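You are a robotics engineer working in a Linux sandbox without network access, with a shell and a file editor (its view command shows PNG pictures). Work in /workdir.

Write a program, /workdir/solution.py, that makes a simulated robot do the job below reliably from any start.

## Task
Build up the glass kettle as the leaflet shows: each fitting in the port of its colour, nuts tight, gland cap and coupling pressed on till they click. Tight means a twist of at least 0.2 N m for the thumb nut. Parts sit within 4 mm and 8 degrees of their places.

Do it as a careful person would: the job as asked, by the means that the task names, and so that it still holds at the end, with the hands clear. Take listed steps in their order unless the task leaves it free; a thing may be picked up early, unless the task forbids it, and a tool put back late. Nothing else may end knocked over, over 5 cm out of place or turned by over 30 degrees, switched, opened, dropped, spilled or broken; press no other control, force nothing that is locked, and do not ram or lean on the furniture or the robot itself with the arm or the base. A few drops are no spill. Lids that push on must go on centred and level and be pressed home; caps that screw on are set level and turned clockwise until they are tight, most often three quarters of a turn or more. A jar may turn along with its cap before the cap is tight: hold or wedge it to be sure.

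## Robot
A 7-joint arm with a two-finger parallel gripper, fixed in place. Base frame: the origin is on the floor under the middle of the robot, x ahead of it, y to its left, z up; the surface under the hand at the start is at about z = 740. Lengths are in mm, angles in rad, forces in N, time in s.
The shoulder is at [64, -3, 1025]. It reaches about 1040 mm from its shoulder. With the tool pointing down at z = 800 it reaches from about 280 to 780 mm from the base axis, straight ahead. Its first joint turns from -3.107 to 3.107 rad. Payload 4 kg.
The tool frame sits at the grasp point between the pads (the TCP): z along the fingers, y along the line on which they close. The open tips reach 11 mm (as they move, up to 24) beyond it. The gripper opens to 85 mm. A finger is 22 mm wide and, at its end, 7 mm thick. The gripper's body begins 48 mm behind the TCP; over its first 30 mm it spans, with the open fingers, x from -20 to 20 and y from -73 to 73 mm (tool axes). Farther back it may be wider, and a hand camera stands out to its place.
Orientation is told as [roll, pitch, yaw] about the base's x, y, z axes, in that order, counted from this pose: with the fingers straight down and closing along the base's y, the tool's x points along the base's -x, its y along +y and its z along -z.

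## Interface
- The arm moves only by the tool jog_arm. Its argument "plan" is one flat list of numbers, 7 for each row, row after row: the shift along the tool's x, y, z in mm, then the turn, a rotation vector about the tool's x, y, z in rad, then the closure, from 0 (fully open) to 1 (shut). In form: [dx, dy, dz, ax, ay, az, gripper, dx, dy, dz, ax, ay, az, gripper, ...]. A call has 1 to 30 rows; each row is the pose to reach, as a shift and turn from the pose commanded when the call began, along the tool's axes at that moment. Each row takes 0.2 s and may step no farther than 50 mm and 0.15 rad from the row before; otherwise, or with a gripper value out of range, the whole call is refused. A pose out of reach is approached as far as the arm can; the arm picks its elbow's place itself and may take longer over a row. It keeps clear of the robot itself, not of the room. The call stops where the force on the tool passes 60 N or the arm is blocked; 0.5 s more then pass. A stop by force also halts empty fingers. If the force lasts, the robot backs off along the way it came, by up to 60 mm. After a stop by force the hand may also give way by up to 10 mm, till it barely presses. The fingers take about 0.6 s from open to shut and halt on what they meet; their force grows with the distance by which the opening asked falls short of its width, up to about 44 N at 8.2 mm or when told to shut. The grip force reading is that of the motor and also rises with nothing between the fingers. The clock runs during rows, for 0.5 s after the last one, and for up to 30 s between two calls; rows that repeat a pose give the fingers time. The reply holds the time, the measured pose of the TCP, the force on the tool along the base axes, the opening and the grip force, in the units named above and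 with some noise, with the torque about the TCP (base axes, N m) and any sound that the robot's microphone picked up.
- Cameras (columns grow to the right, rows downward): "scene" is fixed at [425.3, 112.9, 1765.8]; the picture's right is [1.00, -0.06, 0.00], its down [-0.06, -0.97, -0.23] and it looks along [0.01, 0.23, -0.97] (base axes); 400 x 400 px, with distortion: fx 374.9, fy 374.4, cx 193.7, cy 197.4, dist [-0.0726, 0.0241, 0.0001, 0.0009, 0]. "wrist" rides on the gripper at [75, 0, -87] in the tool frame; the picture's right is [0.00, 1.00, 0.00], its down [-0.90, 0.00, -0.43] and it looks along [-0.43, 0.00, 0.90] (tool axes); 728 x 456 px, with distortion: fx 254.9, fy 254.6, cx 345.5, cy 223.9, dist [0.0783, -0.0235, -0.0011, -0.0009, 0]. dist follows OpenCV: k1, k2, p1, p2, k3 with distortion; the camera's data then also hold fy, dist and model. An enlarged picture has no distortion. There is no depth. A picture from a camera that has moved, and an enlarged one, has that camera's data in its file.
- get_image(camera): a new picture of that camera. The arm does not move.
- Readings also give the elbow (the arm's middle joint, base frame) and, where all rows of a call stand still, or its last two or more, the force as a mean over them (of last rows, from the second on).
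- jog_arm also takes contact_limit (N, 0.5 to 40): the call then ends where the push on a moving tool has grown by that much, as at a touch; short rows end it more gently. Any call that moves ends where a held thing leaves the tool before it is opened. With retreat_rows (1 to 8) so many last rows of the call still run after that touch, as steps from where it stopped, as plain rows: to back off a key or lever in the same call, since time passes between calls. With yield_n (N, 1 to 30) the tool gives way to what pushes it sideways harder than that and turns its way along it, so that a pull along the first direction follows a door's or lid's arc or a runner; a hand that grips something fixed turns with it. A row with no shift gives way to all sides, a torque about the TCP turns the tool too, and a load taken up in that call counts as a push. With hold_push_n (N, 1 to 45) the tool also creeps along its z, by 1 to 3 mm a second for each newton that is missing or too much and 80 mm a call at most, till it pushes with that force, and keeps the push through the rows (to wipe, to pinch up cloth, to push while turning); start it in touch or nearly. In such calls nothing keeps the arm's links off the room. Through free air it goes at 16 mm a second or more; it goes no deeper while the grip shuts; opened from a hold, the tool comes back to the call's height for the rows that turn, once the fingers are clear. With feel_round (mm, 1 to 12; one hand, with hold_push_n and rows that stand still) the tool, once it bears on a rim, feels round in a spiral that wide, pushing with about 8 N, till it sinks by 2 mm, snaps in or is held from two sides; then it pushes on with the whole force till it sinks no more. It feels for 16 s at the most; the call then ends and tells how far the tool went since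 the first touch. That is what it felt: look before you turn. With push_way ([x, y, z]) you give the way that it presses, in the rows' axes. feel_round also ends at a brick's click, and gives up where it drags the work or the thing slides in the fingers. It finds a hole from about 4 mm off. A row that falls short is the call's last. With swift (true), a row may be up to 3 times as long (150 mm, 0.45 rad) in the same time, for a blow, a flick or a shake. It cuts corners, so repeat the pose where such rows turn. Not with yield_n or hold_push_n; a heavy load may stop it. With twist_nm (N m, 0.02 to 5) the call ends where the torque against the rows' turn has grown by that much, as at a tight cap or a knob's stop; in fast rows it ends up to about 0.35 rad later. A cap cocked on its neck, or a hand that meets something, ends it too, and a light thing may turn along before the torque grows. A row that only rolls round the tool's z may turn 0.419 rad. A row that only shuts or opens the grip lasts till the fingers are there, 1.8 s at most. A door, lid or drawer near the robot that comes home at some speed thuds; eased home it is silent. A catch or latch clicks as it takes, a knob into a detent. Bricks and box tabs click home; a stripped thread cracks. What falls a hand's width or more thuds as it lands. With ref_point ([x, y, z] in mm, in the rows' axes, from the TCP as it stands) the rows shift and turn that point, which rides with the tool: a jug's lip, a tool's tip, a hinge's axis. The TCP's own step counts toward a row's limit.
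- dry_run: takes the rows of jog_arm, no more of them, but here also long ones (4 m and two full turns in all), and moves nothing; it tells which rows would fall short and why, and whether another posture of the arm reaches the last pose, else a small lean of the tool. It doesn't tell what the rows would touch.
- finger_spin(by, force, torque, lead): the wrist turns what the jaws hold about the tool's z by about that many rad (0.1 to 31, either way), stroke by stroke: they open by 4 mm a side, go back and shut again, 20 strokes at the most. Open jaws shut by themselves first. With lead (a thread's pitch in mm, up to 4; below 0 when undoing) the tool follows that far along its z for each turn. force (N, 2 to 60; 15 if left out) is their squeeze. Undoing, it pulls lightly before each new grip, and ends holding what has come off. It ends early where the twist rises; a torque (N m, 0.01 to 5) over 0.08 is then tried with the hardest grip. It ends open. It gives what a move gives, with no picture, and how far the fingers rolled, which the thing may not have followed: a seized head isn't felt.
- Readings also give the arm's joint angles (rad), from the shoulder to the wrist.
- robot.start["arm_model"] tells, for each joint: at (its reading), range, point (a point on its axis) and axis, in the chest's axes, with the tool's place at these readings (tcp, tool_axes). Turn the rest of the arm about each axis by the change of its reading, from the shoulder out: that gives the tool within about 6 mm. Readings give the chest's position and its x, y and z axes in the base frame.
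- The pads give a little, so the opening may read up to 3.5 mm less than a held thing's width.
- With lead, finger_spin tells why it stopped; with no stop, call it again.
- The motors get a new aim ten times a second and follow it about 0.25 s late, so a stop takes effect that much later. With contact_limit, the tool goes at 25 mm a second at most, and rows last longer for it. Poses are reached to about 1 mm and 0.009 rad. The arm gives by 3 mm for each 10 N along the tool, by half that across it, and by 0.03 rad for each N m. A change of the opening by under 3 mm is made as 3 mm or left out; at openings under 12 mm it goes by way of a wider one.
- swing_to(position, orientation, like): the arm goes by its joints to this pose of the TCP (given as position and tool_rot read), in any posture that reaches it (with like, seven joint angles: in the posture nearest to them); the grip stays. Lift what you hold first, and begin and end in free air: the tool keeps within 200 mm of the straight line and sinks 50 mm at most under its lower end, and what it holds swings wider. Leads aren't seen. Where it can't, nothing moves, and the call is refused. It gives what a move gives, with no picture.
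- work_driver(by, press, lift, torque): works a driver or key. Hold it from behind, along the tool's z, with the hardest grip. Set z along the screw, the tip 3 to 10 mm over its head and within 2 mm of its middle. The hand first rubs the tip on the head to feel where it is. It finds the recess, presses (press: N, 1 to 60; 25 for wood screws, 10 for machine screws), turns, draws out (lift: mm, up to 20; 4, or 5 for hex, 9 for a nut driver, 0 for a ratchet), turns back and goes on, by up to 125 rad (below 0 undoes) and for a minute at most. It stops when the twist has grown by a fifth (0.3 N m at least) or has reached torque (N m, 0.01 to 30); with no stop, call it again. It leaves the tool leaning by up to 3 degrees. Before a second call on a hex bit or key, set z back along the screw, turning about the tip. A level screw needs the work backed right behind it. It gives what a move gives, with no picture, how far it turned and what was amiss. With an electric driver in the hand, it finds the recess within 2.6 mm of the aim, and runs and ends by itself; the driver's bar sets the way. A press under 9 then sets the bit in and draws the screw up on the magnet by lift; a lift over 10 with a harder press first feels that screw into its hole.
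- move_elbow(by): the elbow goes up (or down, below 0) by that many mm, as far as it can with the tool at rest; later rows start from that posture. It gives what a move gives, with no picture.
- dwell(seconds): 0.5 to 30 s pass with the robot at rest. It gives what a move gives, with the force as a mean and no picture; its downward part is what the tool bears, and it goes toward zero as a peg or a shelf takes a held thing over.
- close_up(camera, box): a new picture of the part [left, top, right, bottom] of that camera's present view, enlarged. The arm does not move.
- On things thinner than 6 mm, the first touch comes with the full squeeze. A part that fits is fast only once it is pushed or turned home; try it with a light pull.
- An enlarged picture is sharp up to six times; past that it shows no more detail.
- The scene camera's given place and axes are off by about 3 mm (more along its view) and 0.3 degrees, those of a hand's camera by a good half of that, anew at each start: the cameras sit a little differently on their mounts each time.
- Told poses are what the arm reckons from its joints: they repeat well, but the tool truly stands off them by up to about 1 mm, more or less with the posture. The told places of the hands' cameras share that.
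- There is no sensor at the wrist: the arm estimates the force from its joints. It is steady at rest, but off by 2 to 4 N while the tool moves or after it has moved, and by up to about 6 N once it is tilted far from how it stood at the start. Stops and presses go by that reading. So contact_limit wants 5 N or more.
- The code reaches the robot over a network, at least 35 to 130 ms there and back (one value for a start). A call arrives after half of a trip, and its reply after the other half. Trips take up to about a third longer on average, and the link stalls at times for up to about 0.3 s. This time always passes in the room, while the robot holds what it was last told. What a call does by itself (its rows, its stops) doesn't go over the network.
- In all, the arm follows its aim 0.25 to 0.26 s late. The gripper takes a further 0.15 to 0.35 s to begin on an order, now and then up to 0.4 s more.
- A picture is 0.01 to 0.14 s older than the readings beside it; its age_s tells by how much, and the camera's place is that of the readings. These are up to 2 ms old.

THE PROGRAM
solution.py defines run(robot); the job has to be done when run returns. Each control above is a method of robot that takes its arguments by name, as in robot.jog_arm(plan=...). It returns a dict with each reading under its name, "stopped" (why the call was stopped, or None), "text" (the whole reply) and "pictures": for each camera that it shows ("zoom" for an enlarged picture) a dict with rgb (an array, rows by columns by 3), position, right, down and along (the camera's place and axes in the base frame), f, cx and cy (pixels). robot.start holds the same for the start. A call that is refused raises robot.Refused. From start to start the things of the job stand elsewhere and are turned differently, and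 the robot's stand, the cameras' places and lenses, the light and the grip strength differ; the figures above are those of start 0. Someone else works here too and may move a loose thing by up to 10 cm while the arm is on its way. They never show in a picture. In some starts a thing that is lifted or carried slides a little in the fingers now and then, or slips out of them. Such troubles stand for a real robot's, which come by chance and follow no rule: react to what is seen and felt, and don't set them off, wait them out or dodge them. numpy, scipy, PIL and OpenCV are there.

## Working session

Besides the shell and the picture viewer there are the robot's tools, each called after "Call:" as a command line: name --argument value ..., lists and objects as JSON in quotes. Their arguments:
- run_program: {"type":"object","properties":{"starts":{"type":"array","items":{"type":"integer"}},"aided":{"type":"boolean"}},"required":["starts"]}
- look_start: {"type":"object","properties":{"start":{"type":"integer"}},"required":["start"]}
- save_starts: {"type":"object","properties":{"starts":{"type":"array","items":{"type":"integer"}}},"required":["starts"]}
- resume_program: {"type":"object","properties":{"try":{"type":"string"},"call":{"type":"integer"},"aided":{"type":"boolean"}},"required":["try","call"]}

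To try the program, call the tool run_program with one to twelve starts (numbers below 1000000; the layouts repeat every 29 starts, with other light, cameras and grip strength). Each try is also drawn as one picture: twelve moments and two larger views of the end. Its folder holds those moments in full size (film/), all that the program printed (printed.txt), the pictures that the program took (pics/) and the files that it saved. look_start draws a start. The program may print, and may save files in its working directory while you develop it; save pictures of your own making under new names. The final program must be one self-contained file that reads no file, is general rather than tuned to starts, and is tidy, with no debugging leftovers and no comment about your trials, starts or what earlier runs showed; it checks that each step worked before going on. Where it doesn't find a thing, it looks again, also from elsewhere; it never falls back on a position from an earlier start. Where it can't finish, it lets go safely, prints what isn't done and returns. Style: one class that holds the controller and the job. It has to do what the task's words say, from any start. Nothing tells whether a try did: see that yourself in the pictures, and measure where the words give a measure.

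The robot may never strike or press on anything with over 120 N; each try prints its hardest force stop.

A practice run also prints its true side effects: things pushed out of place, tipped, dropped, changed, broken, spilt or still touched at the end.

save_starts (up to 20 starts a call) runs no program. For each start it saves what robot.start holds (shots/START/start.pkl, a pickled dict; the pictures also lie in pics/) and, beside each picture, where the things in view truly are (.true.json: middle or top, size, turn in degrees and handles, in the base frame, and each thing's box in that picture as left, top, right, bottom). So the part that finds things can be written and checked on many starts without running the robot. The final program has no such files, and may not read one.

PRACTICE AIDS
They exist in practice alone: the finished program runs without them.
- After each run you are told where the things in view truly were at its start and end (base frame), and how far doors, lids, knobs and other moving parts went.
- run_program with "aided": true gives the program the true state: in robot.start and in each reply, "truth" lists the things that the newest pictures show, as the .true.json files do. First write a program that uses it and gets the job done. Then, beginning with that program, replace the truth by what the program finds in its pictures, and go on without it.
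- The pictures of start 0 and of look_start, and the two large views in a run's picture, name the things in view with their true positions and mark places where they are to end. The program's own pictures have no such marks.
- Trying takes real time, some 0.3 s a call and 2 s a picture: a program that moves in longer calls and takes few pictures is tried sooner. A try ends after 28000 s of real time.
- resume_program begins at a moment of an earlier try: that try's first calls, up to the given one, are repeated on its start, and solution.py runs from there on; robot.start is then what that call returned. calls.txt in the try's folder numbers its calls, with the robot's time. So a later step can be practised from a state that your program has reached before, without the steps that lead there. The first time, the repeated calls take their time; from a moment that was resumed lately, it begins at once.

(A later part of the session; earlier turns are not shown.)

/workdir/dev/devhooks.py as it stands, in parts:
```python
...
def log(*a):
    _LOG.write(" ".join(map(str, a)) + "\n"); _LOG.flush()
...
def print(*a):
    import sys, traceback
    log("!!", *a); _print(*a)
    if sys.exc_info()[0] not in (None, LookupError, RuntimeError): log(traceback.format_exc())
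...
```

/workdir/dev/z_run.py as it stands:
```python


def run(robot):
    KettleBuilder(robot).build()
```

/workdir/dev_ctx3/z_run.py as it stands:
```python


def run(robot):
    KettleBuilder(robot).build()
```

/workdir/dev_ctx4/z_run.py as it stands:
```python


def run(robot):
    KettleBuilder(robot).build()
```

Call:
run_program --starts '[79,80,81,82,83,84,85,86]' --aided true

```text
start 79: the program ran to its end; ended at 868 s after 607 calls; force stops 0; side effects: none; picture: runs/029_start79/film.png
truly, at the start (base frame, mm): paddle stirrer middle [359.0, 603.0, 755.0], turned 57.0 degrees; seal ring middle [475.0, 141.0, 746.0], turned -135.0 degrees; head plate middle [280.0, 311.0, 762.0], turned 43.0 degrees; stirrer gland middle [269.0, 525.0, 817.0], turned -45.0 degrees; thermometer pocket middle [149.0, 372.0, 749.0], turned 25.0 degrees; stem thermometer middle [177.0, 466.0, 789.0], turned 160.0 degrees; dropping funnel middle [645.0, 305.0, 757.0], turned 176.0 degrees; funnel stopper middle [531.0, 63.0, 779.0], turned -45.0 degrees; coil condenser middle [591.0, 189.0, 803.0], turned 139.0 degrees; vacuum nozzle middle [616.0, 148.0, 788.0], turned -45.0 degrees; gland cap middle [348.0, 553.0, 747.0], turned -97.0 degrees; stirrer coupling middle [424.0, 227.0, 751.0], turned -105.0 degrees; thumb nut middle [372.0, 430.0, 748.0], turned -42.0 degrees; thumb nut middle [368.0, 167.0, 748.0], turned -147.0 degrees; thumb nut middle [429.0, 613.0, 748.0], turned 48.0 degrees; yellow plug middle [597.0, -50.0, 747.0], turned -47.0 degrees
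truly, at the end (base frame, mm): head plate middle [487.0, 382.0, 874.0], turned -45.0 degrees; stirrer gland middle [480.0, 374.0, 897.0], turned -15.0 degrees; thermometer pocket middle [453.0, 349.0, 852.0], turned -165.0 degrees; stem thermometer middle [453.0, 348.0, 867.0], turned -109.0 degrees; dropping funnel middle [515.0, 364.0, 908.0], turned -142.0 degrees; funnel stopper middle [515.0, 365.0, 974.0], turned -127.0 degrees; coil condenser middle [474.0, 409.0, 919.0], turned 72.0 degrees; vacuum nozzle middle [471.0, 410.0, 992.0], turned 113.0 degrees; gland cap middle [480.0, 374.0, 919.0], turned -51.0 degrees; stirrer coupling middle [480.0, 374.0, 943.0], turned 0.0 degrees; thumb nut middle [372.0, 430.0, 748.0], turned -42.0 degrees; thumb nut middle [368.0, 167.0, 748.0], turned -147.0 degrees; thumb nut middle [429.0, 613.0, 748.0], turned 48.0 degrees; glass kettle middle [479.0, 373.0, 810.0], turned -45.0 degrees; leaflet middle [651.0, 617.0, 873.0], turned -53.0 degrees
Trying again: the fingers missed the funnel.
Trying again: the condenser slipped out of the fingers.
The kettle is built up.

start 80: the program ran to its end; ended at 916 s after 600 calls; force stops 0; side effects: none; picture: runs/029_start80/film.png
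truly, at the start (base frame, mm): paddle stirrer middle [689.0, 321.0, 755.0], turned 163.0 degrees; seal ring middle [475.0, 115.0, 746.0], turned -84.0 degrees; head plate middle [297.0, 318.0, 762.0], turned 140.0 degrees; stirrer gland middle [305.0, 490.0, 817.0], turned -45.0 degrees; thermometer pocket middle [217.0, 402.0, 790.0], turned -45.0 degrees; stem thermometer middle [421.0, 494.0, 750.0], turned 156.0 degrees; dropping funnel middle [594.0, 216.0, 757.0], turned 38.0 degrees; funnel stopper middle [566.0, 28.0, 779.0], turned -45.0 degrees; coil condenser middle [512.0, 73.0, 815.0], turned 60.0 degrees; vacuum nozzle middle [651.0, 112.0, 788.0], turned -45.0 degrees; gland cap middle [169.0, 361.0, 747.0], turned -72.0 degrees; stirrer coupling middle [488.0, 542.0, 751.0], turned 135.0 degrees; thumb nut middle [588.0, 485.0, 748.0], turned 35.0 degrees; thumb nut middle [405.0, 232.0, 748.0], turned -173.0 degrees; thumb nut middle [811.0, 275.0, 748.0], turned -71.0 degrees; glass kettle middle [515.0, 338.0, 810.0], turned -45.0 degrees
truly, at the end (base frame, mm): seal ring middle [515.0, 337.0, 846.0], turned -128.0 degrees; head plate middle [523.0, 347.0, 874.0], turned -45.0 degrees; stirrer gland middle [516.0, 339.0, 897.0], turned -156.0 degrees; thermometer pocket middle [490.0, 312.0, 852.0], turned -51.0 degrees; stem thermometer middle [490.0, 313.0, 867.0], turned -170.0 degrees; dropping funnel middle [551.0, 329.0, 908.0], turned -166.0 degrees; funnel stopper middle [552.0, 329.0, 974.0], turned -52.0 degrees; coil condenser middle [502.0, 375.0, 919.0], turned -90.0 degrees; vacuum nozzle middle [505.0, 375.0, 992.0], turned 113.0 degrees; gland cap middle [516.0, 339.0, 919.0], turned -153.0 degrees; stirrer coupling middle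 [515.0, 339.0, 943.0], turned -36.0 degrees; thumb nut middle [588.0, 485.0, 748.0], turned 35.0 degrees; thumb nut middle [405.0, 232.0, 748.0], turned -173.0 degrees; thumb nut middle [811.0, 275.0, 748.0], turned -71.0 degrees; glass kettle middle [515.0, 338.0, 810.0], turned -45.0 degrees
Trying again: the plate isn't where it was.
The kettle is built up.

start 81: the program ran to its end; ended at 904 s after 607 calls; force stops 0; side effects: none; picture: runs/029_start81/film.png
truly, at the start (base frame, mm): paddle stirrer middle [395.0, 419.0, 755.0], turned 142.0 degrees; seal ring middle [256.0, 293.0, 746.0], turned -39.0 degrees; head plate middle [107.0, 448.0, 762.0], turned 135.0 degrees; stirrer gland middle [93.0, 631.0, 817.0], turned -45.0 degrees; thermometer pocket middle [195.0, 597.0, 749.0], turned -60.0 degrees; stem thermometer middle [234.0, 721.0, 750.0], turned 22.0 degrees; dropping funnel middle [586.0, 408.0, 757.0], turned 44.0 degrees; funnel stopper middle [354.0, 169.0, 779.0], turned -45.0 degrees; coil condenser middle [321.0, 265.0, 803.0], turned -65.0 degrees; vacuum nozzle middle [439.0, 254.0, 788.0], turned -45.0 degrees; gland cap middle [384.0, 592.0, 747.0], turned -139.0 degrees; stirrer coupling middle [181.0, 364.0, 751.0], turned -71.0 degrees; thumb nut middle [362.0, 660.0, 748.0], turned 149.0 degrees; thumb nut middle [421.0, 529.0, 748.0], turned 152.0 degrees; thumb nut middle [527.0, 373.0, 748.0], turned -179.0 degrees; glass kettle middle [303.0, 479.0, 810.0], turned -45.0 degrees
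truly, at the end (base frame, mm): seal ring middle [302.0, 480.0, 846.0], turned 66.0 degrees; head plate middle [311.0, 488.0, 874.0], turned -45.0 degrees; stirrer gland middle [304.0, 480.0, 897.0], turned 89.0 degrees; thermometer pocket middle [278.0, 454.0, 852.0], turned 132.0 degrees; stem thermometer middle [278.0, 454.0, 867.0], turned 137.0 degrees; dropping funnel middle [340.0, 471.0, 908.0], turned -135.0 degrees; funnel stopper middle [340.0, 471.0, 974.0], turned -111.0 degrees; coil condenser middle [296.0, 518.0, 919.0], turned 144.0 degrees; vacuum nozzle middle [294.0, 516.0, 992.0], turned -172.0 degrees; gland cap middle [304.0, 480.0, 919.0], turned 130.0 degrees; stirrer coupling middle [304.0, 480.0, 943.0], turned -78.0 degrees; thumb nut middle [362.0, 660.0, 748.0], turned 149.0 degrees; thumb nut middle [421.0, 529.0, 748.0], turned 152.0 degrees; thumb nut middle [527.0, 373.0, 748.0], turned -179.0 degrees; glass kettle middle [303.0, 479.0, 810.0], turned -45.0 degrees; leaflet middle [499.0, 719.0, 873.0], turned -44.0 degrees
Trying again: the fingers missed the coupling.
The kettle is built up.

start 82: the program ran to its end; ended at 728 s after 514 calls; force stops 0; side effects: none; picture: runs/029_start82/film.png
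truly, at the start (base frame, mm): paddle stirrer middle [629.0, 466.0, 755.0], turned -135.0 degrees; seal ring middle [537.0, 163.0, 746.0], turned -45.0 degrees; head plate middle [351.0, 358.0, 762.0], turned 135.0 degrees; stirrer gland middle [340.0, 525.0, 817.0], turned -45.0 degrees; thermometer pocket middle [434.0, 297.0, 749.0], turned -33.0 degrees; stem thermometer middle [431.0, 452.0, 750.0], turned 147.0 degrees; dropping funnel middle [569.0, 22.0, 757.0], turned 47.0 degrees; funnel stopper middle [602.0, 63.0, 779.0], turned -45.0 degrees; coil condenser middle [740.0, 89.0, 803.0], turned 63.0 degrees; vacuum nozzle middle [687.0, 148.0, 788.0], turned -45.0 degrees; gland cap middle [534.0, 586.0, 747.0], turned -14.0 degrees; stirrer coupling middle [369.0, 206.0, 751.0], turned -126.0 degrees; thumb nut middle [675.0, 274.0, 748.0], turned -154.0 degrees; thumb nut middle [439.0, 213.0, 748.0], turned 39.0 degrees; thumb nut middle [721.0, 357.0, 748.0], turned 96.0 degrees; yellow plug middle [668.0, -50.0, 747.0], turned -47.0 degrees
truly, at the end (base frame, mm): head plate middle [559.0, 382.0, 874.0], turned -45.0 degrees; stirrer gland middle [551.0, 374.0, 897.0], turned -105.0 degrees; thermometer pocket middle [525.0, 348.0, 852.0], turned -150.0 degrees; stem thermometer middle [525.0, 348.0, 867.0], turned -133.0 degrees; dropping funnel middle [586.0, 365.0, 908.0], turned 61.0 degrees; funnel stopper middle [587.0, 365.0, 974.0], turned -7.0 degrees; coil condenser middle [545.0, 411.0, 919.0], turned 101.0 degrees; vacuum nozzle middle [541.0, 410.0, 992.0], turned -7.0 degrees; gland cap middle [551.0, 374.0, 919.0], turned -13.0 degrees; stirrer coupling middle [552.0, 375.0, 943.0], turned 180.0 degrees; thumb nut middle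 [675.0, 274.0, 748.0], turned -154.0 degrees; thumb nut middle [439.0, 213.0, 748.0], turned 39.0 degrees; thumb nut middle [721.0, 357.0, 748.0], turned 96.0 degrees; glass kettle middle [550.0, 373.0, 810.0], turned -45.0 degrees; leaflet middle [758.0, 597.0, 873.0], turned -47.0 degrees
The kettle is built up.

start 83: the program ran to its end; ended at 974 s after 590 calls; force stops 0; side effects: none; picture: runs/029_start83/film.png
truly, at the start (base frame, mm): paddle stirrer middle [358.0, 470.0, 755.0], turned -71.0 degrees; seal ring middle [417.0, 112.0, 746.0], turned 18.0 degrees; head plate middle [245.0, 323.0, 762.0], turned 135.0 degrees; stirrer gland middle [234.0, 490.0, 817.0], turned -45.0 degrees; thermometer pocket middle [393.0, 592.0, 749.0], turned 134.0 degrees; stem thermometer middle [309.0, 599.0, 750.0], turned 160.0 degrees; dropping funnel middle [589.0, 239.0, 757.0], turned -101.0 degrees; funnel stopper middle [496.0, 28.0, 779.0], turned -45.0 degrees; coil condenser middle [512.0, 202.0, 803.0], turned -38.0 degrees; vacuum nozzle middle [581.0, 112.0, 788.0], turned -45.0 degrees; gland cap middle [90.0, 338.0, 747.0], turned 1.0 degrees; stirrer coupling middle [363.0, 233.0, 751.0], turned 4.0 degrees; thumb nut middle [590.0, 374.0, 748.0], turned 65.0 degrees; thumb nut middle [282.0, 177.0, 748.0], turned 18.0 degrees; thumb nut middle [674.0, 290.0, 748.0], turned 174.0 degrees; glass kettle middle [444.0, 338.0, 810.0], turned -45.0 degrees
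truly, at the end (base frame, mm): seal ring middle [445.0, 339.0, 846.0], turned 2.0 degrees; head plate middle [452.0, 346.0, 874.0], turned -45.0 degrees; stirrer gland middle [445.0, 338.0, 897.0], turned -105.0 degrees; thermometer pocket middle [419.0, 312.0, 852.0], turned 170.0 degrees; stem thermometer middle [419.0, 313.0, 867.0], turned 167.0 degrees; dropping funnel middle [480.0, 328.0, 908.0], turned -149.0 degrees; funnel stopper middle [481.0, 328.0, 974.0], turned -97.0 degrees; coil condenser middle [438.0, 371.0, 919.0], turned 59.0 degrees; vacuum nozzle middle [434.0, 373.0, 992.0], turned -22.0 degrees; gland cap middle [445.0, 338.0, 919.0], turned 130.0 degrees; stirrer coupling middle [445.0, 338.0, 943.0], turned -64.0 degrees; thumb nut middle [590.0, 374.0, 748.0], turned 65.0 degrees; thumb nut middle [282.0, 177.0, 748.0], turned 18.0 degrees; thumb nut middle [674.0, 290.0, 748.0], turned 174.0 degrees; glass kettle middle [444.0, 338.0, 810.0], turned -45.0 degrees; leaflet middle [685.0, 533.0, 873.0], turned -47.0 degrees
Trying again: the stirrer doesn't go in.
The kettle is built up.

start 84: the program ran to its end; ended at 926 s after 650 calls; force stops 0; side effects: none; picture: runs/029_start84/film.png
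truly, at the start (base frame, mm): paddle stirrer middle [521.0, 498.0, 757.0], turned 83.0 degrees; seal ring middle [467.0, 92.0, 746.0], turned -45.0 degrees; head plate middle [259.0, 271.0, 762.0], turned 139.0 degrees; stirrer gland middle [269.0, 455.0, 817.0], turned -45.0 degrees; thermometer pocket middle [380.0, 479.0, 749.0], turned 30.0 degrees; stem thermometer middle [338.0, 378.0, 750.0], turned -171.0 degrees; dropping funnel middle [497.0, -63.0, 757.0], turned 38.0 degrees; funnel stopper middle [531.0, -8.0, 779.0], turned -45.0 degrees; coil condenser middle [649.0, 29.0, 803.0], turned 73.0 degrees; vacuum nozzle middle [616.0, 77.0, 788.0], turned -45.0 degrees; gland cap middle [578.0, 190.0, 747.0], turned 8.0 degrees; stirrer coupling middle [390.0, 231.0, 751.0], turned 77.0 degrees; thumb nut middle [518.0, 468.0, 748.0], turned 102.0 degrees; thumb nut middle [626.0, 379.0, 748.0], turned -118.0 degrees; thumb nut middle [620.0, 282.0, 748.0], turned -125.0 degrees; glass kettle middle [479.0, 303.0, 810.0], turned -45.0 degrees
truly, at the end (base frame, mm): head plate middle [488.0, 311.0, 874.0], turned -45.0 degrees; stirrer gland middle [480.0, 303.0, 897.0], turned -135.0 degrees; thermometer pocket middle [454.0, 276.0, 852.0], turned -168.0 degrees; stem thermometer middle [454.0, 276.0, 867.0], turned 166.0 degrees; dropping funnel middle [516.0, 293.0, 908.0], turned 49.0 degrees; funnel stopper middle [516.0, 293.0, 974.0], turned -67.0 degrees; coil condenser middle [468.0, 336.0, 919.0], turned -40.0 degrees; vacuum nozzle middle [471.0, 339.0, 992.0], turned -82.0 degrees; gland cap middle [480.0, 303.0, 919.0], turned 6.0 degrees; stirrer coupling middle [480.0, 303.0, 943.0], turned 70.0 degrees; thumb nut middle [518.0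, 468.0, 748.0], turned 102.0 degrees; thumb nut middle [626.0, 379.0, 748.0], turned -118.0 degrees; thumb nut middle [620.0, 282.0, 748.0], turned -125.0 degrees; glass kettle middle [479.0, 303.0, 810.0], turned -45.0 degrees
Trying again: the stirrer slipped out of the fingers.
Trying again: the stirrer isn't where it was.
Trying again: the fingers missed the cap.
The kettle is built up.

start 85: the program ran to its end; ended at 317 s after 223 calls; force stops 0; side effects: none; picture: runs/029_start85/film.png
truly, at the start (base frame, mm): paddle stirrer middle [406.0, 612.0, 755.0], turned -22.0 degrees; seal ring middle [416.0, 110.0, 746.0], turned -148.0 degrees; head plate middle [221.0, 284.0, 762.0], turned -156.0 degrees; stirrer gland middle [234.0, 490.0, 817.0], turned -45.0 degrees; thermometer pocket middle [362.0, 444.0, 749.0], turned -148.0 degrees; stem thermometer middle [327.0, 639.0, 750.0], turned -52.0 degrees; dropping funnel middle [491.0, -42.0, 757.0], turned 92.0 degrees; funnel stopper middle [496.0, 28.0, 779.0], turned -45.0 degrees; coil condenser middle [439.0, 214.0, 796.0], turned 161.0 degrees; vacuum nozzle middle [581.0, 112.0, 788.0], turned -45.0 degrees; gland cap middle [400.0, 516.0, 747.0], turned 32.0 degrees; stirrer coupling middle [584.0, 321.0, 751.0], turned 127.0 degrees; thumb nut middle [526.0, 194.0, 748.0], turned -84.0 degrees; thumb nut middle [606.0, 245.0, 748.0], turned 42.0 degrees; thumb nut middle [633.0, 395.0, 748.0], turned -161.0 degrees; glass kettle middle [444.0, 338.0, 810.0], turned -45.0 degrees
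truly, at the end (base frame, mm): paddle stirrer middle [416.0, 350.0, 842.0], turned 10.0 degrees; seal ring middle [444.0, 338.0, 846.0], turned -72.0 degrees; head plate middle [221.0, 284.0, 762.0], turned -156.0 degrees; stirrer gland middle [234.0, 490.0, 817.0], turned -45.0 degrees; thermometer pocket middle [362.0, 444.0, 749.0], turned -148.0 degrees; stem thermometer middle [327.0, 639.0, 750.0], turned -52.0 degrees; dropping funnel middle [491.0, -42.0, 757.0], turned 92.0 degrees; funnel stopper middle [496.0, 28.0, 779.0], turned -45.0 degrees; coil condenser middle [340.0, 225.0, 755.0], turned -7.0 degrees; vacuum nozzle middle [581.0, 112.0, 788.0], turned -45.0 degrees; gland cap middle [400.0, 516.0, 747.0], turned 32.0 degrees; stirrer coupling middle [584.0, 321.0, 751.0], turned 127.0 degrees; thumb nut middle [526.0, 194.0, 748.0], turned -84.0 degrees; thumb nut middle [606.0, 245.0, 748.0], turned 42.0 degrees; thumb nut middle [633.0, 395.0, 748.0], turned -161.0 degrees; glass kettle middle [444.0, 338.0, 810.0], turned -45.0 degrees
Trying again: the thermometer isn't where it was.
Trying again: the stirrer doesn't sit in its place.
Trying again: the stirrer isn't where it was.

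start 86: the program ran to its end; ended at 818 s after 532 calls; force stops 0; side effects: none; picture: runs/029_start86/film.png
truly, at the start (base frame, mm): paddle stirrer middle [422.0, -359.0, 755.0], turned -53.0 degrees; seal ring middle [131.0, -704.0, 746.0], turned -85.0 degrees; head plate middle [245.0, -226.0, 762.0], turned 38.0 degrees; stirrer gland middle [419.0, -234.0, 817.0], turned -135.0 degrees; thermometer pocket middle [536.0, -344.0, 749.0], turned 33.0 degrees; stem thermometer middle [353.0, -53.0, 750.0], turned 120.0 degrees; dropping funnel middle [174.0, -337.0, 757.0], turned -14.0 degrees; funnel stopper middle [-43.0, -496.0, 779.0], turned -135.0 degrees; coil condenser middle [143.0, -555.0, 803.0], turned 101.0 degrees; vacuum nozzle middle [42.0, -581.0, 788.0], turned -135.0 degrees; gland cap middle [486.0, -286.0, 747.0], turned -117.0 degrees; stirrer coupling middle [111.0, -424.0, 751.0], turned -123.0 degrees; thumb nut middle [71.0, -381.0, 748.0], turned 156.0 degrees; thumb nut middle [330.0, -580.0, 748.0], turned -57.0 degrees; thumb nut middle [398.0, -496.0, 748.0], turned 88.0 degrees; glass kettle middle [267.0, -444.0, 810.0], turned -135.0 degrees
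truly, at the end (base frame, mm): head plate middle [275.0, -453.0, 874.0], turned -135.0 degrees; stirrer gland middle [268.0, -445.0, 897.0], turned -135.0 degrees; thermometer pocket middle [242.0, -419.0, 852.0], turned 61.0 degrees; stem thermometer middle [241.0, -419.0, 867.0], turned 72.0 degrees; dropping funnel middle [259.0, -481.0, 908.0], turned -76.0 degrees; funnel stopper middle [259.0, -481.0, 976.0], turned 8.0 degrees; coil condenser middle [302.0, -438.0, 919.0], turned -26.0 degrees; vacuum nozzle middle [304.0, -435.0, 992.0], turned -7.0 degrees; gland cap middle [268.0, -445.0, 919.0], turned -130.0 degrees; stirrer coupling middle [268.0, -445.0, 943.0], turned 67.0 degrees; thumb nut middle [71.0, -381.0, 748.0], turned 156.0 degrees; thumb nut middle [330.0, -580.0, 748.0], turned -57.0 degrees; thumb nut middle [398.0, -496.0, 748.0], turned 88.0 degrees; glass kettle middle [267.0, -444.0, 810.0], turned -135.0 degrees
The kettle is built up.
```

```bash
cd /workdir && cat > B <<'E'
#!/bin/bash
# B RUN [n lines] [which]: lines before each setback
grep -v " pic " runs/$1*/log.txt | sed -E "s/np\.(float64|int64)\(([^)]*)\)/\2/g; s/'push_way': \[[^]]*\],? ?//; s/\{'contact_limit': 7.0\}/CL/; s/'hold_push_n'/push/; s/ r[0-9]+ / /; s/jog_a/j/; s/, /,/g; s/\] \[[-0-9.,]*\] f/] f/; s/ tz [-0-9.]+//; s/ q3 [-0-9.]+//; s/stopped in row//; s/ +/ /g; s/ rel \[[^]]*\]//; s/ cpu [0-9.]+//; s/tiltabs/ta/; s/support/sup/" | grep -B${2:-8} -m${3:-9} "!! Try" | cut -c1-${W:-150}
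E
chmod +x B; ./B 029_start79 9; echo; ./B 029_start81 7; echo;  ./B 029_start80 4
```

```text
 #389 t571 j 4 p [637.2,295.9,875.4] f [1.6,-0.7,-1.6] w 46.5 0.1 
 #391 t573 j 4 p [647.3,294.5,874.9] f [0.9,0.3,-1.5] w 46.5 0.0 
 #393 t574 j 5 p [648.6,364.8,835.5] f [0.6,0.4,-0.7] w 46.5 0.0 
MEASURE 394 funnel d [ 2.14 -0.79 0.24] tilt 0.7 ta 90.2 sup 0.77 ERR [-0.3 0.1 0.4] 0
JUDGE funnel [390,392,394] [645. 305. 757.] tilt 90 merit 1.05
 #395 t576 j 1 p [649.5,363.5,812.6] f [0.7,-0.2,-0.3] w 46.5 0.2 
 #396 t578 j 7 CL p [648.4,364.4,778.3] f [0.7,0.3,-0.7] w 46.5 0.0 
 #397 t580 j 3 CL p [649.3,363.5,771.7] f [-0.5,0.3,-0.7] w 46.5 0.0 
 #398 t581 j 1 p [649.3,363.6,771.7] f [-0.5,0.3,-0.7] w 15.2 0.0 
!! Trying again: the fingers missed the funnel.
--
 #507 t734 j 2 p [652.2,212.6,977.4] f [-0.7,1.1,0.3] w 47.2 0.1 
 #509 t736 j 5 p [586.4,187.2,938.1] f [1.0,0.6,-0.3] w 47.2 0.1 
MEASURE 510 condenser d [ 0.81 -0.01 -0.25] tilt 0.0 ta 0.0 sup 0.50 ERR [-2.8 -2.2 -0.7] 0
JUDGE condenser [504,508,510] [588. 187. 802.] tilt 0 merit 1.06
 #511 t737 j 1 p [589.4,186.8,911.5] f [-0.1,0.2,-0.4] w 47.2 0.0 
 #512 t739 j 7 CL p [587.9,186.6,879.3] f [1.1,1.0,0.4] w 47.2 0.1 
 #513 t740 j 3 CL p [588.1,186.5,871.9] f [0.9,0.0,1.1] w 47.2 0.2 
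 #514 t742 j 1 p [588.1,186.5,872.2] f [0.9,0.0,1.2] w 24.1 51.9 
 #515 t744 j 5 p [588.2,186.9,913.0] f [1.0,0.0,-2.2] w 15.2 0.0 5: the held thing left the tool; the commanded pose is now the measured one 
!! Trying again: the condenser slipped out of the fingers.

 #311 t468 j 5 p [181.2,363.7,833.7] f [-2.3,1.1,-1.6] w 44.4 0.1 
MEASURE 312 coupling d [-0.42 -0.31 0.15] tilt 0.0 ta 0.0 sup 0.80 ERR [-0. 0. -0.5] 0
JUDGE coupling [310,312] [181. 364. 751.] tilt 0 merit 1.11
 #313 t470 j 1 p [181.2,364.5,808.5] f [0.4,1.4,-1.1] w 44.4 0.0 
 #314 t472 j 7 CL p [181.2,363.9,776.4] f [0.1,0.4,-1.8] w 44.4 0.1 
 #315 t473 j 4 CL p [180.7,364.3,768.7] f [-0.3,0.0,-2.4] w 44.4 0.0 
 #316 t474 j 1 p [181.0,364.3,768.8] f [-0.2,0.0,-2.2] w 13.6 0.1 
!! Trying again: the fingers missed the coupling.

 #516 t789 j 5 p [455.4,325.4,1138.9] f [1.6,0.0,-0.5] w 23.2 35.2 
 #518 t790 j 4 p [449.2,333.3,1140.2] f [1.9,-0.1,-1.2] w 23.2 35.3 
 #520 t792 j 5 p [505.6,373.5,1098.8] f [1.3,0.9,-1.2] w 23.2 35.0 
MEASURE 521 plate d [ 0.71 0.33 -0.1 ] tilt 0.0 ta 0.0 sup 0.27 ERR [ 0.9 -0.3 -0.1] 0
!! Trying again: the plate isn't where it was.
```

```bash
cd /workdir && ./B 029_start83 48 | grep -v -E "^ #[0-9]+ t[0-9]+ (j [0-9]+|swing 0) p" ; echo; ./B 029_start84 30 1 | grep -v -E "^ #[0-9]+ t[0-9]+ (j [0-9]+|swing 0) p.*[0-9] $"
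```

```text
MEASURE 155 kettle d [0.18 0.09 0.27] tilt 0.0 ta 0.1 sup 0.61 
 #157 swing_to REFUSED it found no way there; nothing moved
HELD 160 stirrer [-0.62 0.43 -0.21] [-0. -0.17 0. ] sup 0.35 ERR [-8.4 2.7 0.7] -13 was ERR [-8.6 2.3 0. ] -13
 #162 t202 j 4 CL p [424.0,343.5,989.6] f [0.7,-0.9,0.4] w 10.1 51.4 
 #163 t204 j 4 CL p [423.8,342.5,981.3] f [1.2,-0.4,0.1] w 10.1 51.2 
 #164 t205 j 5 CL p [424.4,342.6,970.5] f [2.1,0.5,0.0] w 10.1 51.9 
 #165 t207 j 14 CL p [423.9,342.9,957.1] f [1.7,-0.7,0.9] w 10.1 52.0 5: TOUCH 
 #166 t208 j 11 CL p [424.0,342.8,957.1] f [1.2,-0.9,1.0] w 10.1 51.9 3: TOUCH 
 #167 t225 j 1 {push: 16.0,'feel_round': 4.0} p [423.9,339.2,954.9] f [-0.1,1.1,8.5] w 10.1 51.6 {'the tool went since the first touch': [0.7,-3.8,-1.
 #168 t226 j 11 CL p [424.2,338.9,954.6] f [0.9,-0.3,1.3] w 10.1 51.8 3: TOUCH 
 #169 t243 j 1 {push: 16.0,'feel_round': 4.0} p [424.9,336.3,953.2] f [-0.6,-0.1,12.3] w 9.8 51.5 {'the tool went since the first touch': [0.4,-2.9,-1
 #170 t244 j 11 CL p [423.7,336.1,952.6] f [1.1,-1.1,1.8] w 9.8 51.3 3: TOUCH 
INSERT stirrer False [ 2.93 -3.06 110.63]
MEASURE 179 kettle d [-0.05 -0.04 0.28] tilt 0.1 ta 0.1 sup 0.60 
 #181 swing_to REFUSED it found no way there; nothing moved
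HELD 184 stirrer [-1.43 0.13 -0.49] [-0. -0.29 0. ] sup 0.30 ERR [-8.3 3.3 -0.9] -17 was ERR [-8.4 3.2 -2.4] -17
 #186 t268 j 4 CL p [424.4,342.2,988.1] f [1.9,-1.9,1.1] w 9.8 51.9 
 #187 t269 j 4 CL p [424.6,343.5,979.1] f [1.2,-1.6,1.1] w 9.8 52.0 
 #188 t271 j 4 CL p [423.8,342.0,969.6] f [1.2,-1.3,-0.1] w 9.8 52.0 
 #189 t273 j 14 CL p [423.3,342.0,952.0] f [1.1,-1.5,1.3] w 9.8 51.0 6: TOUCH 
 #190 t274 j 11 CL p [422.8,342.4,951.7] f [0.3,-1.4,1.5] w 9.8 52.4 3: TOUCH 
 #191 t291 j 1 {push: 16.0,'feel_round': 4.0} p [424.8,343.4,948.1] f [-5.4,-1.4,8.2] w 10.1 51.1 {'the tool went since the first touch': [2.4,0.9,-3.
 #192 t292 j 10 CL p [423.4,343.6,950.8] f [-5.8,-1.9,8.7] w 10.1 52.1 3: TOUCH 
 #193 t309 j 1 {push: 16.0,'feel_round': 4.0} p [415.6,345.8,946.0] f [-4.3,-4.8,9.1] w 10.1 51.8 {'the tool went since the first touch': [-7.6,2.3,-4
 #194 t310 j 9 CL p [415.6,346.4,946.1] f [-2.9,-1.8,2.6] w 9.8 51.7 3: TOUCH 
INSERT stirrer False [ -7.3 6.11 109.33]
!! Trying again: the stirrer doesn't go in.

 #125 t146 j 4 CL p [466.5,353.3,895.2] f [1.7,-1.2,0.1] w 17.3 38.5 
 #126 t148 j 4 CL p [466.2,351.8,885.3] f [1.9,-0.1,-0.8] w 17.3 37.9 
 #127 t149 j 4 CL p [465.6,352.4,875.3] f [1.2,3.2,0.5] w 17.3 38.5 
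 #128 t151 j 5 CL p [466.4,353.4,867.9] f [2.1,0.8,0.8] w 17.3 38.1 5: TOUCH 
 #129 t152 j 2 CL p [466.5,353.2,867.9] f [2.2,2.4,6.4] w 17.3 38.2 
INSERT ring True [0.42 0.53 0.19]
MEASURE 135 ring d [-0.02 0.29 0.07] tilt 0.0 ta 0.0 sup 0.95 ERR [-0. -0. 0.1] 0
CHECK ring 0.07
== state 135 ring
PLAN stirrer None 
PLAN stirrer None leeway 3
PLAN stirrer cost 3.04 on [ -2.82 20.31 131.21] lean 75 pickz -0.87 open 32 rel 32 short 0 leeway 6
MEASURE 143 stirrer d [ 0.1 0.8 -0.59] tilt 1.1 ta 96.6 sup 0.66 ERR [ 0.7 -0.5 2.4] -1
JUDGE stirrer [139,141,143] [522. 498. 759.] tilt 97 merit 0.92
 #145 t182 j 7 CL p [563.0,484.6,781.1] f [2.4,-0.3,1.4] w 32.1 0.0 
 #146 t183 j 3 CL p [563.4,484.3,773.8] f [1.3,-0.9,0.9] w 32.1 0.1 
 #149 t188 j 4 p [565.2,484.4,954.4] f [0.7,-0.4,2.5] w 0.0 37.2 4: the held thing left the tool; the commanded pose is now the measured one 
!! Trying again: the stirrer slipped out of the fingers.
```

```bash
cd /workdir && ./B 029_start85 200 | sed -n '/SURVEY/,$p' | grep -v -E "^ #[0-9]+ t[0-9]+ (j [0-9]+|swing 0) p.*[0-9] $" | cut -c1-130 | tail -42
```

```text
 #131 t172 j 7 CL p [460.1,137.4,775.9] f [0.2,-2.4,0.7] w 38.3 0.0 
 #132 t173 j 4 CL p [460.2,136.2,768.0] f [-0.2,-0.7,0.6] w 38.3 0.1 
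HELD 139 ring [-0.17 -0.71 -0.11] [ 0.11 -0.75 0.02] sup 0.77 ERR [-0.8 -0.4 0.6] -0 was ERR [-0.4 -1.1 0.6] -1
MEASURE 141 kettle d [-0.14 -0.03 0.23] tilt 0.0 ta 0.1 sup 0.63 
 #143 t186 j 4 CL p [431.0,387.6,895.5] f [1.0,-0.5,-0.7] w 17.3 43.7 
 #144 t188 j 4 CL p [431.4,387.9,886.4] f [-1.0,0.3,1.2] w 17.3 43.5 
 #145 t189 j 5 CL p [430.2,387.1,876.2] f [0.0,0.7,0.6] w 17.3 43.4 
 #146 t191 j 5 CL p [430.8,387.5,868.4] f [-0.6,-2.4,7.1] w 17.3 42.8 
INSERT ring True [ 0.23 -0.07 0.37]
MEASURE 152 ring d [ 0.14 -0.33 0.11] tilt 0.2 ta 0.2 sup 0.96 ERR [-0.2 -0.4 0.1] 0
CHECK ring 0.11
== state 152 ring
LYING ON stirrer ['thermometer']
PLAN thermometer cost 2.58 on [ -1.83 -15.32 88.43] lean 75 pickz -0.48 open 56 rel 56 short 0 
MEASURE 160 thermometer d [ 1.32 4.46 -8.27] tilt 1.0 ta 34.5 sup 0.17 ERR [151.7 -2.2 18.2] -44
JUDGE thermometer [156,158,160] [484. 629. 776.] tilt 35 merit 0.05
!! Trying again: the thermometer isn't where it was.
 #162 t218 j 1 {'contact_limit': 15.0} p [461.7,617.6,921.3] f [2.5,0.5,-1.5] w 64.0 0.0 
PLAN stirrer cost 1.80 on [ -4.22 18.02 138.21] lean 75 pickz -0.93 open 32 rel 32 short 0 
MEASURE 170 stirrer d [-0.61 -0.02 0.17] tilt 0.9 ta 97.0 sup 0.68 ERR [-0.4 -1.2 -0.4] 1
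JUDGE stirrer [166,168,170] [406. 611. 755.] tilt 97 merit 1.11
 #172 t236 j 7 CL p [382.3,567.0,777.4] f [0.0,-0.5,0.8] w 32.1 0.0 
 #173 t237 j 4 CL p [383.0,566.0,767.8] f [0.8,0.8,1.8] w 32.1 0.0 
MEASURE 183 kettle d [ 0.29 -0.15 0.16] tilt 0.0 ta 0.1 sup 0.57 
 #185 swing_to REFUSED it found no way there; nothing moved
HELD 188 stirrer [-0.37 0.18 -0.1 ] [-0. -0.17 0. ] sup 0.31 ERR [-4.3 2.4 1.1] -9 was ERR [-4.5 2.3 0.7] -9
 #190 t259 j 4 CL p [427.0,346.4,997.4] f [0.0,1.5,0.9] w 10.0 45.4 
 #191 t260 j 4 CL p [427.6,347.2,988.3] f [-0.8,1.3,0.9] w 10.0 45.7 
 #192 t262 j 5 CL p [427.7,347.4,978.0] f [-0.3,0.8,1.1] w 10.0 45.7 
 #193 t266 j 14 CL p [427.0,347.1,910.1] f [-0.2,0.9,1.4] w 10.0 45.9 
 #194 t267 j 5 CL p [427.0,347.4,904.8] f [0.7,1.3,1.3] w 10.0 46.4 5: TOUCH 
 #195 t269 j 3 CL p [427.3,347.1,905.0] f [0.2,1.0,1.5] w 10.0 45.9 3: TOUCH 
INSERT stirrer True [-0.37 0.37 0.87]
MEASURE 203 shaft d [-8.42 -6.05 0.12] tilt 0.0 ta 0.1 sup 0.12 
CHECK stirrer None
!! Trying again: the stirrer doesn't sit in its place.
 #205 t284 j 1 {'contact_limit': 15.0} p [444.0,337.5,1072.0] f [-0.8,-1.3,-0.2] w 40.0 0.0 
FOLLOW [443.99 337.86 740. ]
PLAN stirrer cost 0.47 on [ 0. 0. 170.] lean 0 pickz -1.00 open 32 rel 32 short 0 
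MEASURE 221 stirrer d [-3.45 0.45 0.34] tilt 0.0 ta 0.0 sup 0.17 ERR [ 24.5 -11.9 14.3] -38
JUDGE stirrer [217,219,221] [440. 338. 856.] tilt 0 merit 0.28
!! Trying again: the stirrer isn't where it was.
```

```bash
cd /workdir && for s in 79 80 81 82 83 84 85 86; do echo -n "$s: "; grep -E "PLAN stirrer cost|HELD.*stirrer|INSERT stirrer" runs/029_start$s/log.txt | sed -E 's/ +/ /g; s/PLAN stirrer cost [0-9.]+//; s/pickz.*//; s/HELD ([0-9]+) stirrer.*support ([0-9.]+) cpu [0-9.]+/H\1 \2/; s/ was.*//; s/INSERT stirrer (.).*/\1;/' | tr '\n' ' '; echo; done; grep -H HELD runs/029*/log.txt | sed -E 's/ +/ /g; s/runs.029_start//; s/.log.txt:HELD//; s/\[ /[/g' | python3 -c "
import sys,re
for l in sys.stdin:
    m=re.findall(r'ERR \[([^]]*)\] (-?\d+)',l)
    if len(m)<2: print('??',l.strip()); continue
    e=[max(abs(float(x)) for x in a.split()) for a,b in m]; t=[abs(int(b)) for a,b in m]
    if 'stirrer' not in l and (max(e)>(4.5 if 'cond' in l else 1.6) or max(t)>2): print(l.strip()[:150])
"
```

```text
79:  on [ 0.83 18.49 138.21] lean 75  H158 0.73 ERR [-1.9 0.3 -0.1] -1 T; 
80:  on [ -0.51 -18.49 130. ] lean 90  H184 0.30 ERR [-2.7 -5.5 -1.6] -3 T; 
81:  on [ 19.51 -6.32 104.71] lean 75  H191 0.58 ERR [ 0.2 -0.2 -0.3] 0 T; 
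82:  on [ -8. -17.34 137.54] lean 45  H148 0.56 ERR [0. 0.1 0.5] -1 T; 
83:  on [ -3.43 -20.22 131.21] lean 75  H160 0.35 ERR [-8.4 2.7 0.7] -13 F; H184 0.30 ERR [-8.3 3.3 -0.9] -17 F;  on [ -4.2 -16.18 109.72] lean 60  H227 0.69 ERR [ 0.6 -0.2 -0.2] 0 T; 
84:  on [ -2.82 20.31 131.21] lean 75   on [ -6.06 13.83 111.04] lean 45   on [ -6.03 13.84 107.54] lean 45  H231 0.70 ERR [-3.1 1. -1.7] -5 T; 
85:  on [ -4.22 18.02 138.21] lean 75  H188 0.31 ERR [-4.3 2.4 1.1] -9 T;  on [ 0. 0. 170.] lean 0  
86:  on [ -6.32 -15.24 130. ] lean 90  H168 0.58 ERR [ 0.4 0.4 -1. ] 1 T; 
79 372 thermometer [0.52 -0.46 0.26] [-0.05 1.53 0. ] support 0.77 cpu 0.1 ERR [-0.8 -0.7 -0.8] -1 was ERR [-1.6 -2.2 -0.5] -2
81 404 pocket [0.11 -0.12 0.05] [-0. 1.05 -0.03] support 0.55 cpu 0.1 ERR [-2.2 -0.2 -1.1] -1 was ERR [-1.6 0.1 -1. ] -2
81 446 thermometer [0.35 0.38 0.11] [-0.01 -0.47 0.02] support 0.51 cpu 0.1 ERR [-1.5 -0.2 -0.1] -0 was ERR [-1.7 -0.6 0.3] -1
82 403 funnel [1.32 -0.01 0.26] [0. -0.28 -0. ] support 0.61 cpu 0.1 ERR [0.3 0.6 0.5] -1 was ERR [0.4 0.5 1.7] -1
83 398 pocket [0.27 0.29 0.1 ] [0. 0.75 -0.02] support 0.49 cpu 0.1 ERR [-0.1 -3.2 -0.8] -2 was ERR [0.2 -2.8 -0.6] -3
```

```bash
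cd /workdir && ls && wc -l dev/[a-h]_*.py dev/z_run.py && df -h . | tail -1
```

```text
B
C
L
S
build.py
dev
dev_ctx2
dev_ctx3
dev_ctx4
ed.py
mont.py
pics
runs
shots
solution.py
start0
truth.py
zm.py
    90 dev/a_geom.py
   128 dev/b_models.py
   379 dev/c_vision.py
   233 dev/d_find.py
   160 dev/e_scenery.py
   274 dev/f_arm.py
   203 dev/g_look.py
   448 dev/h_job.py
     4 dev/z_run.py
  1919 total
/dev/vda        252G  3.8G   78G   5% /
```

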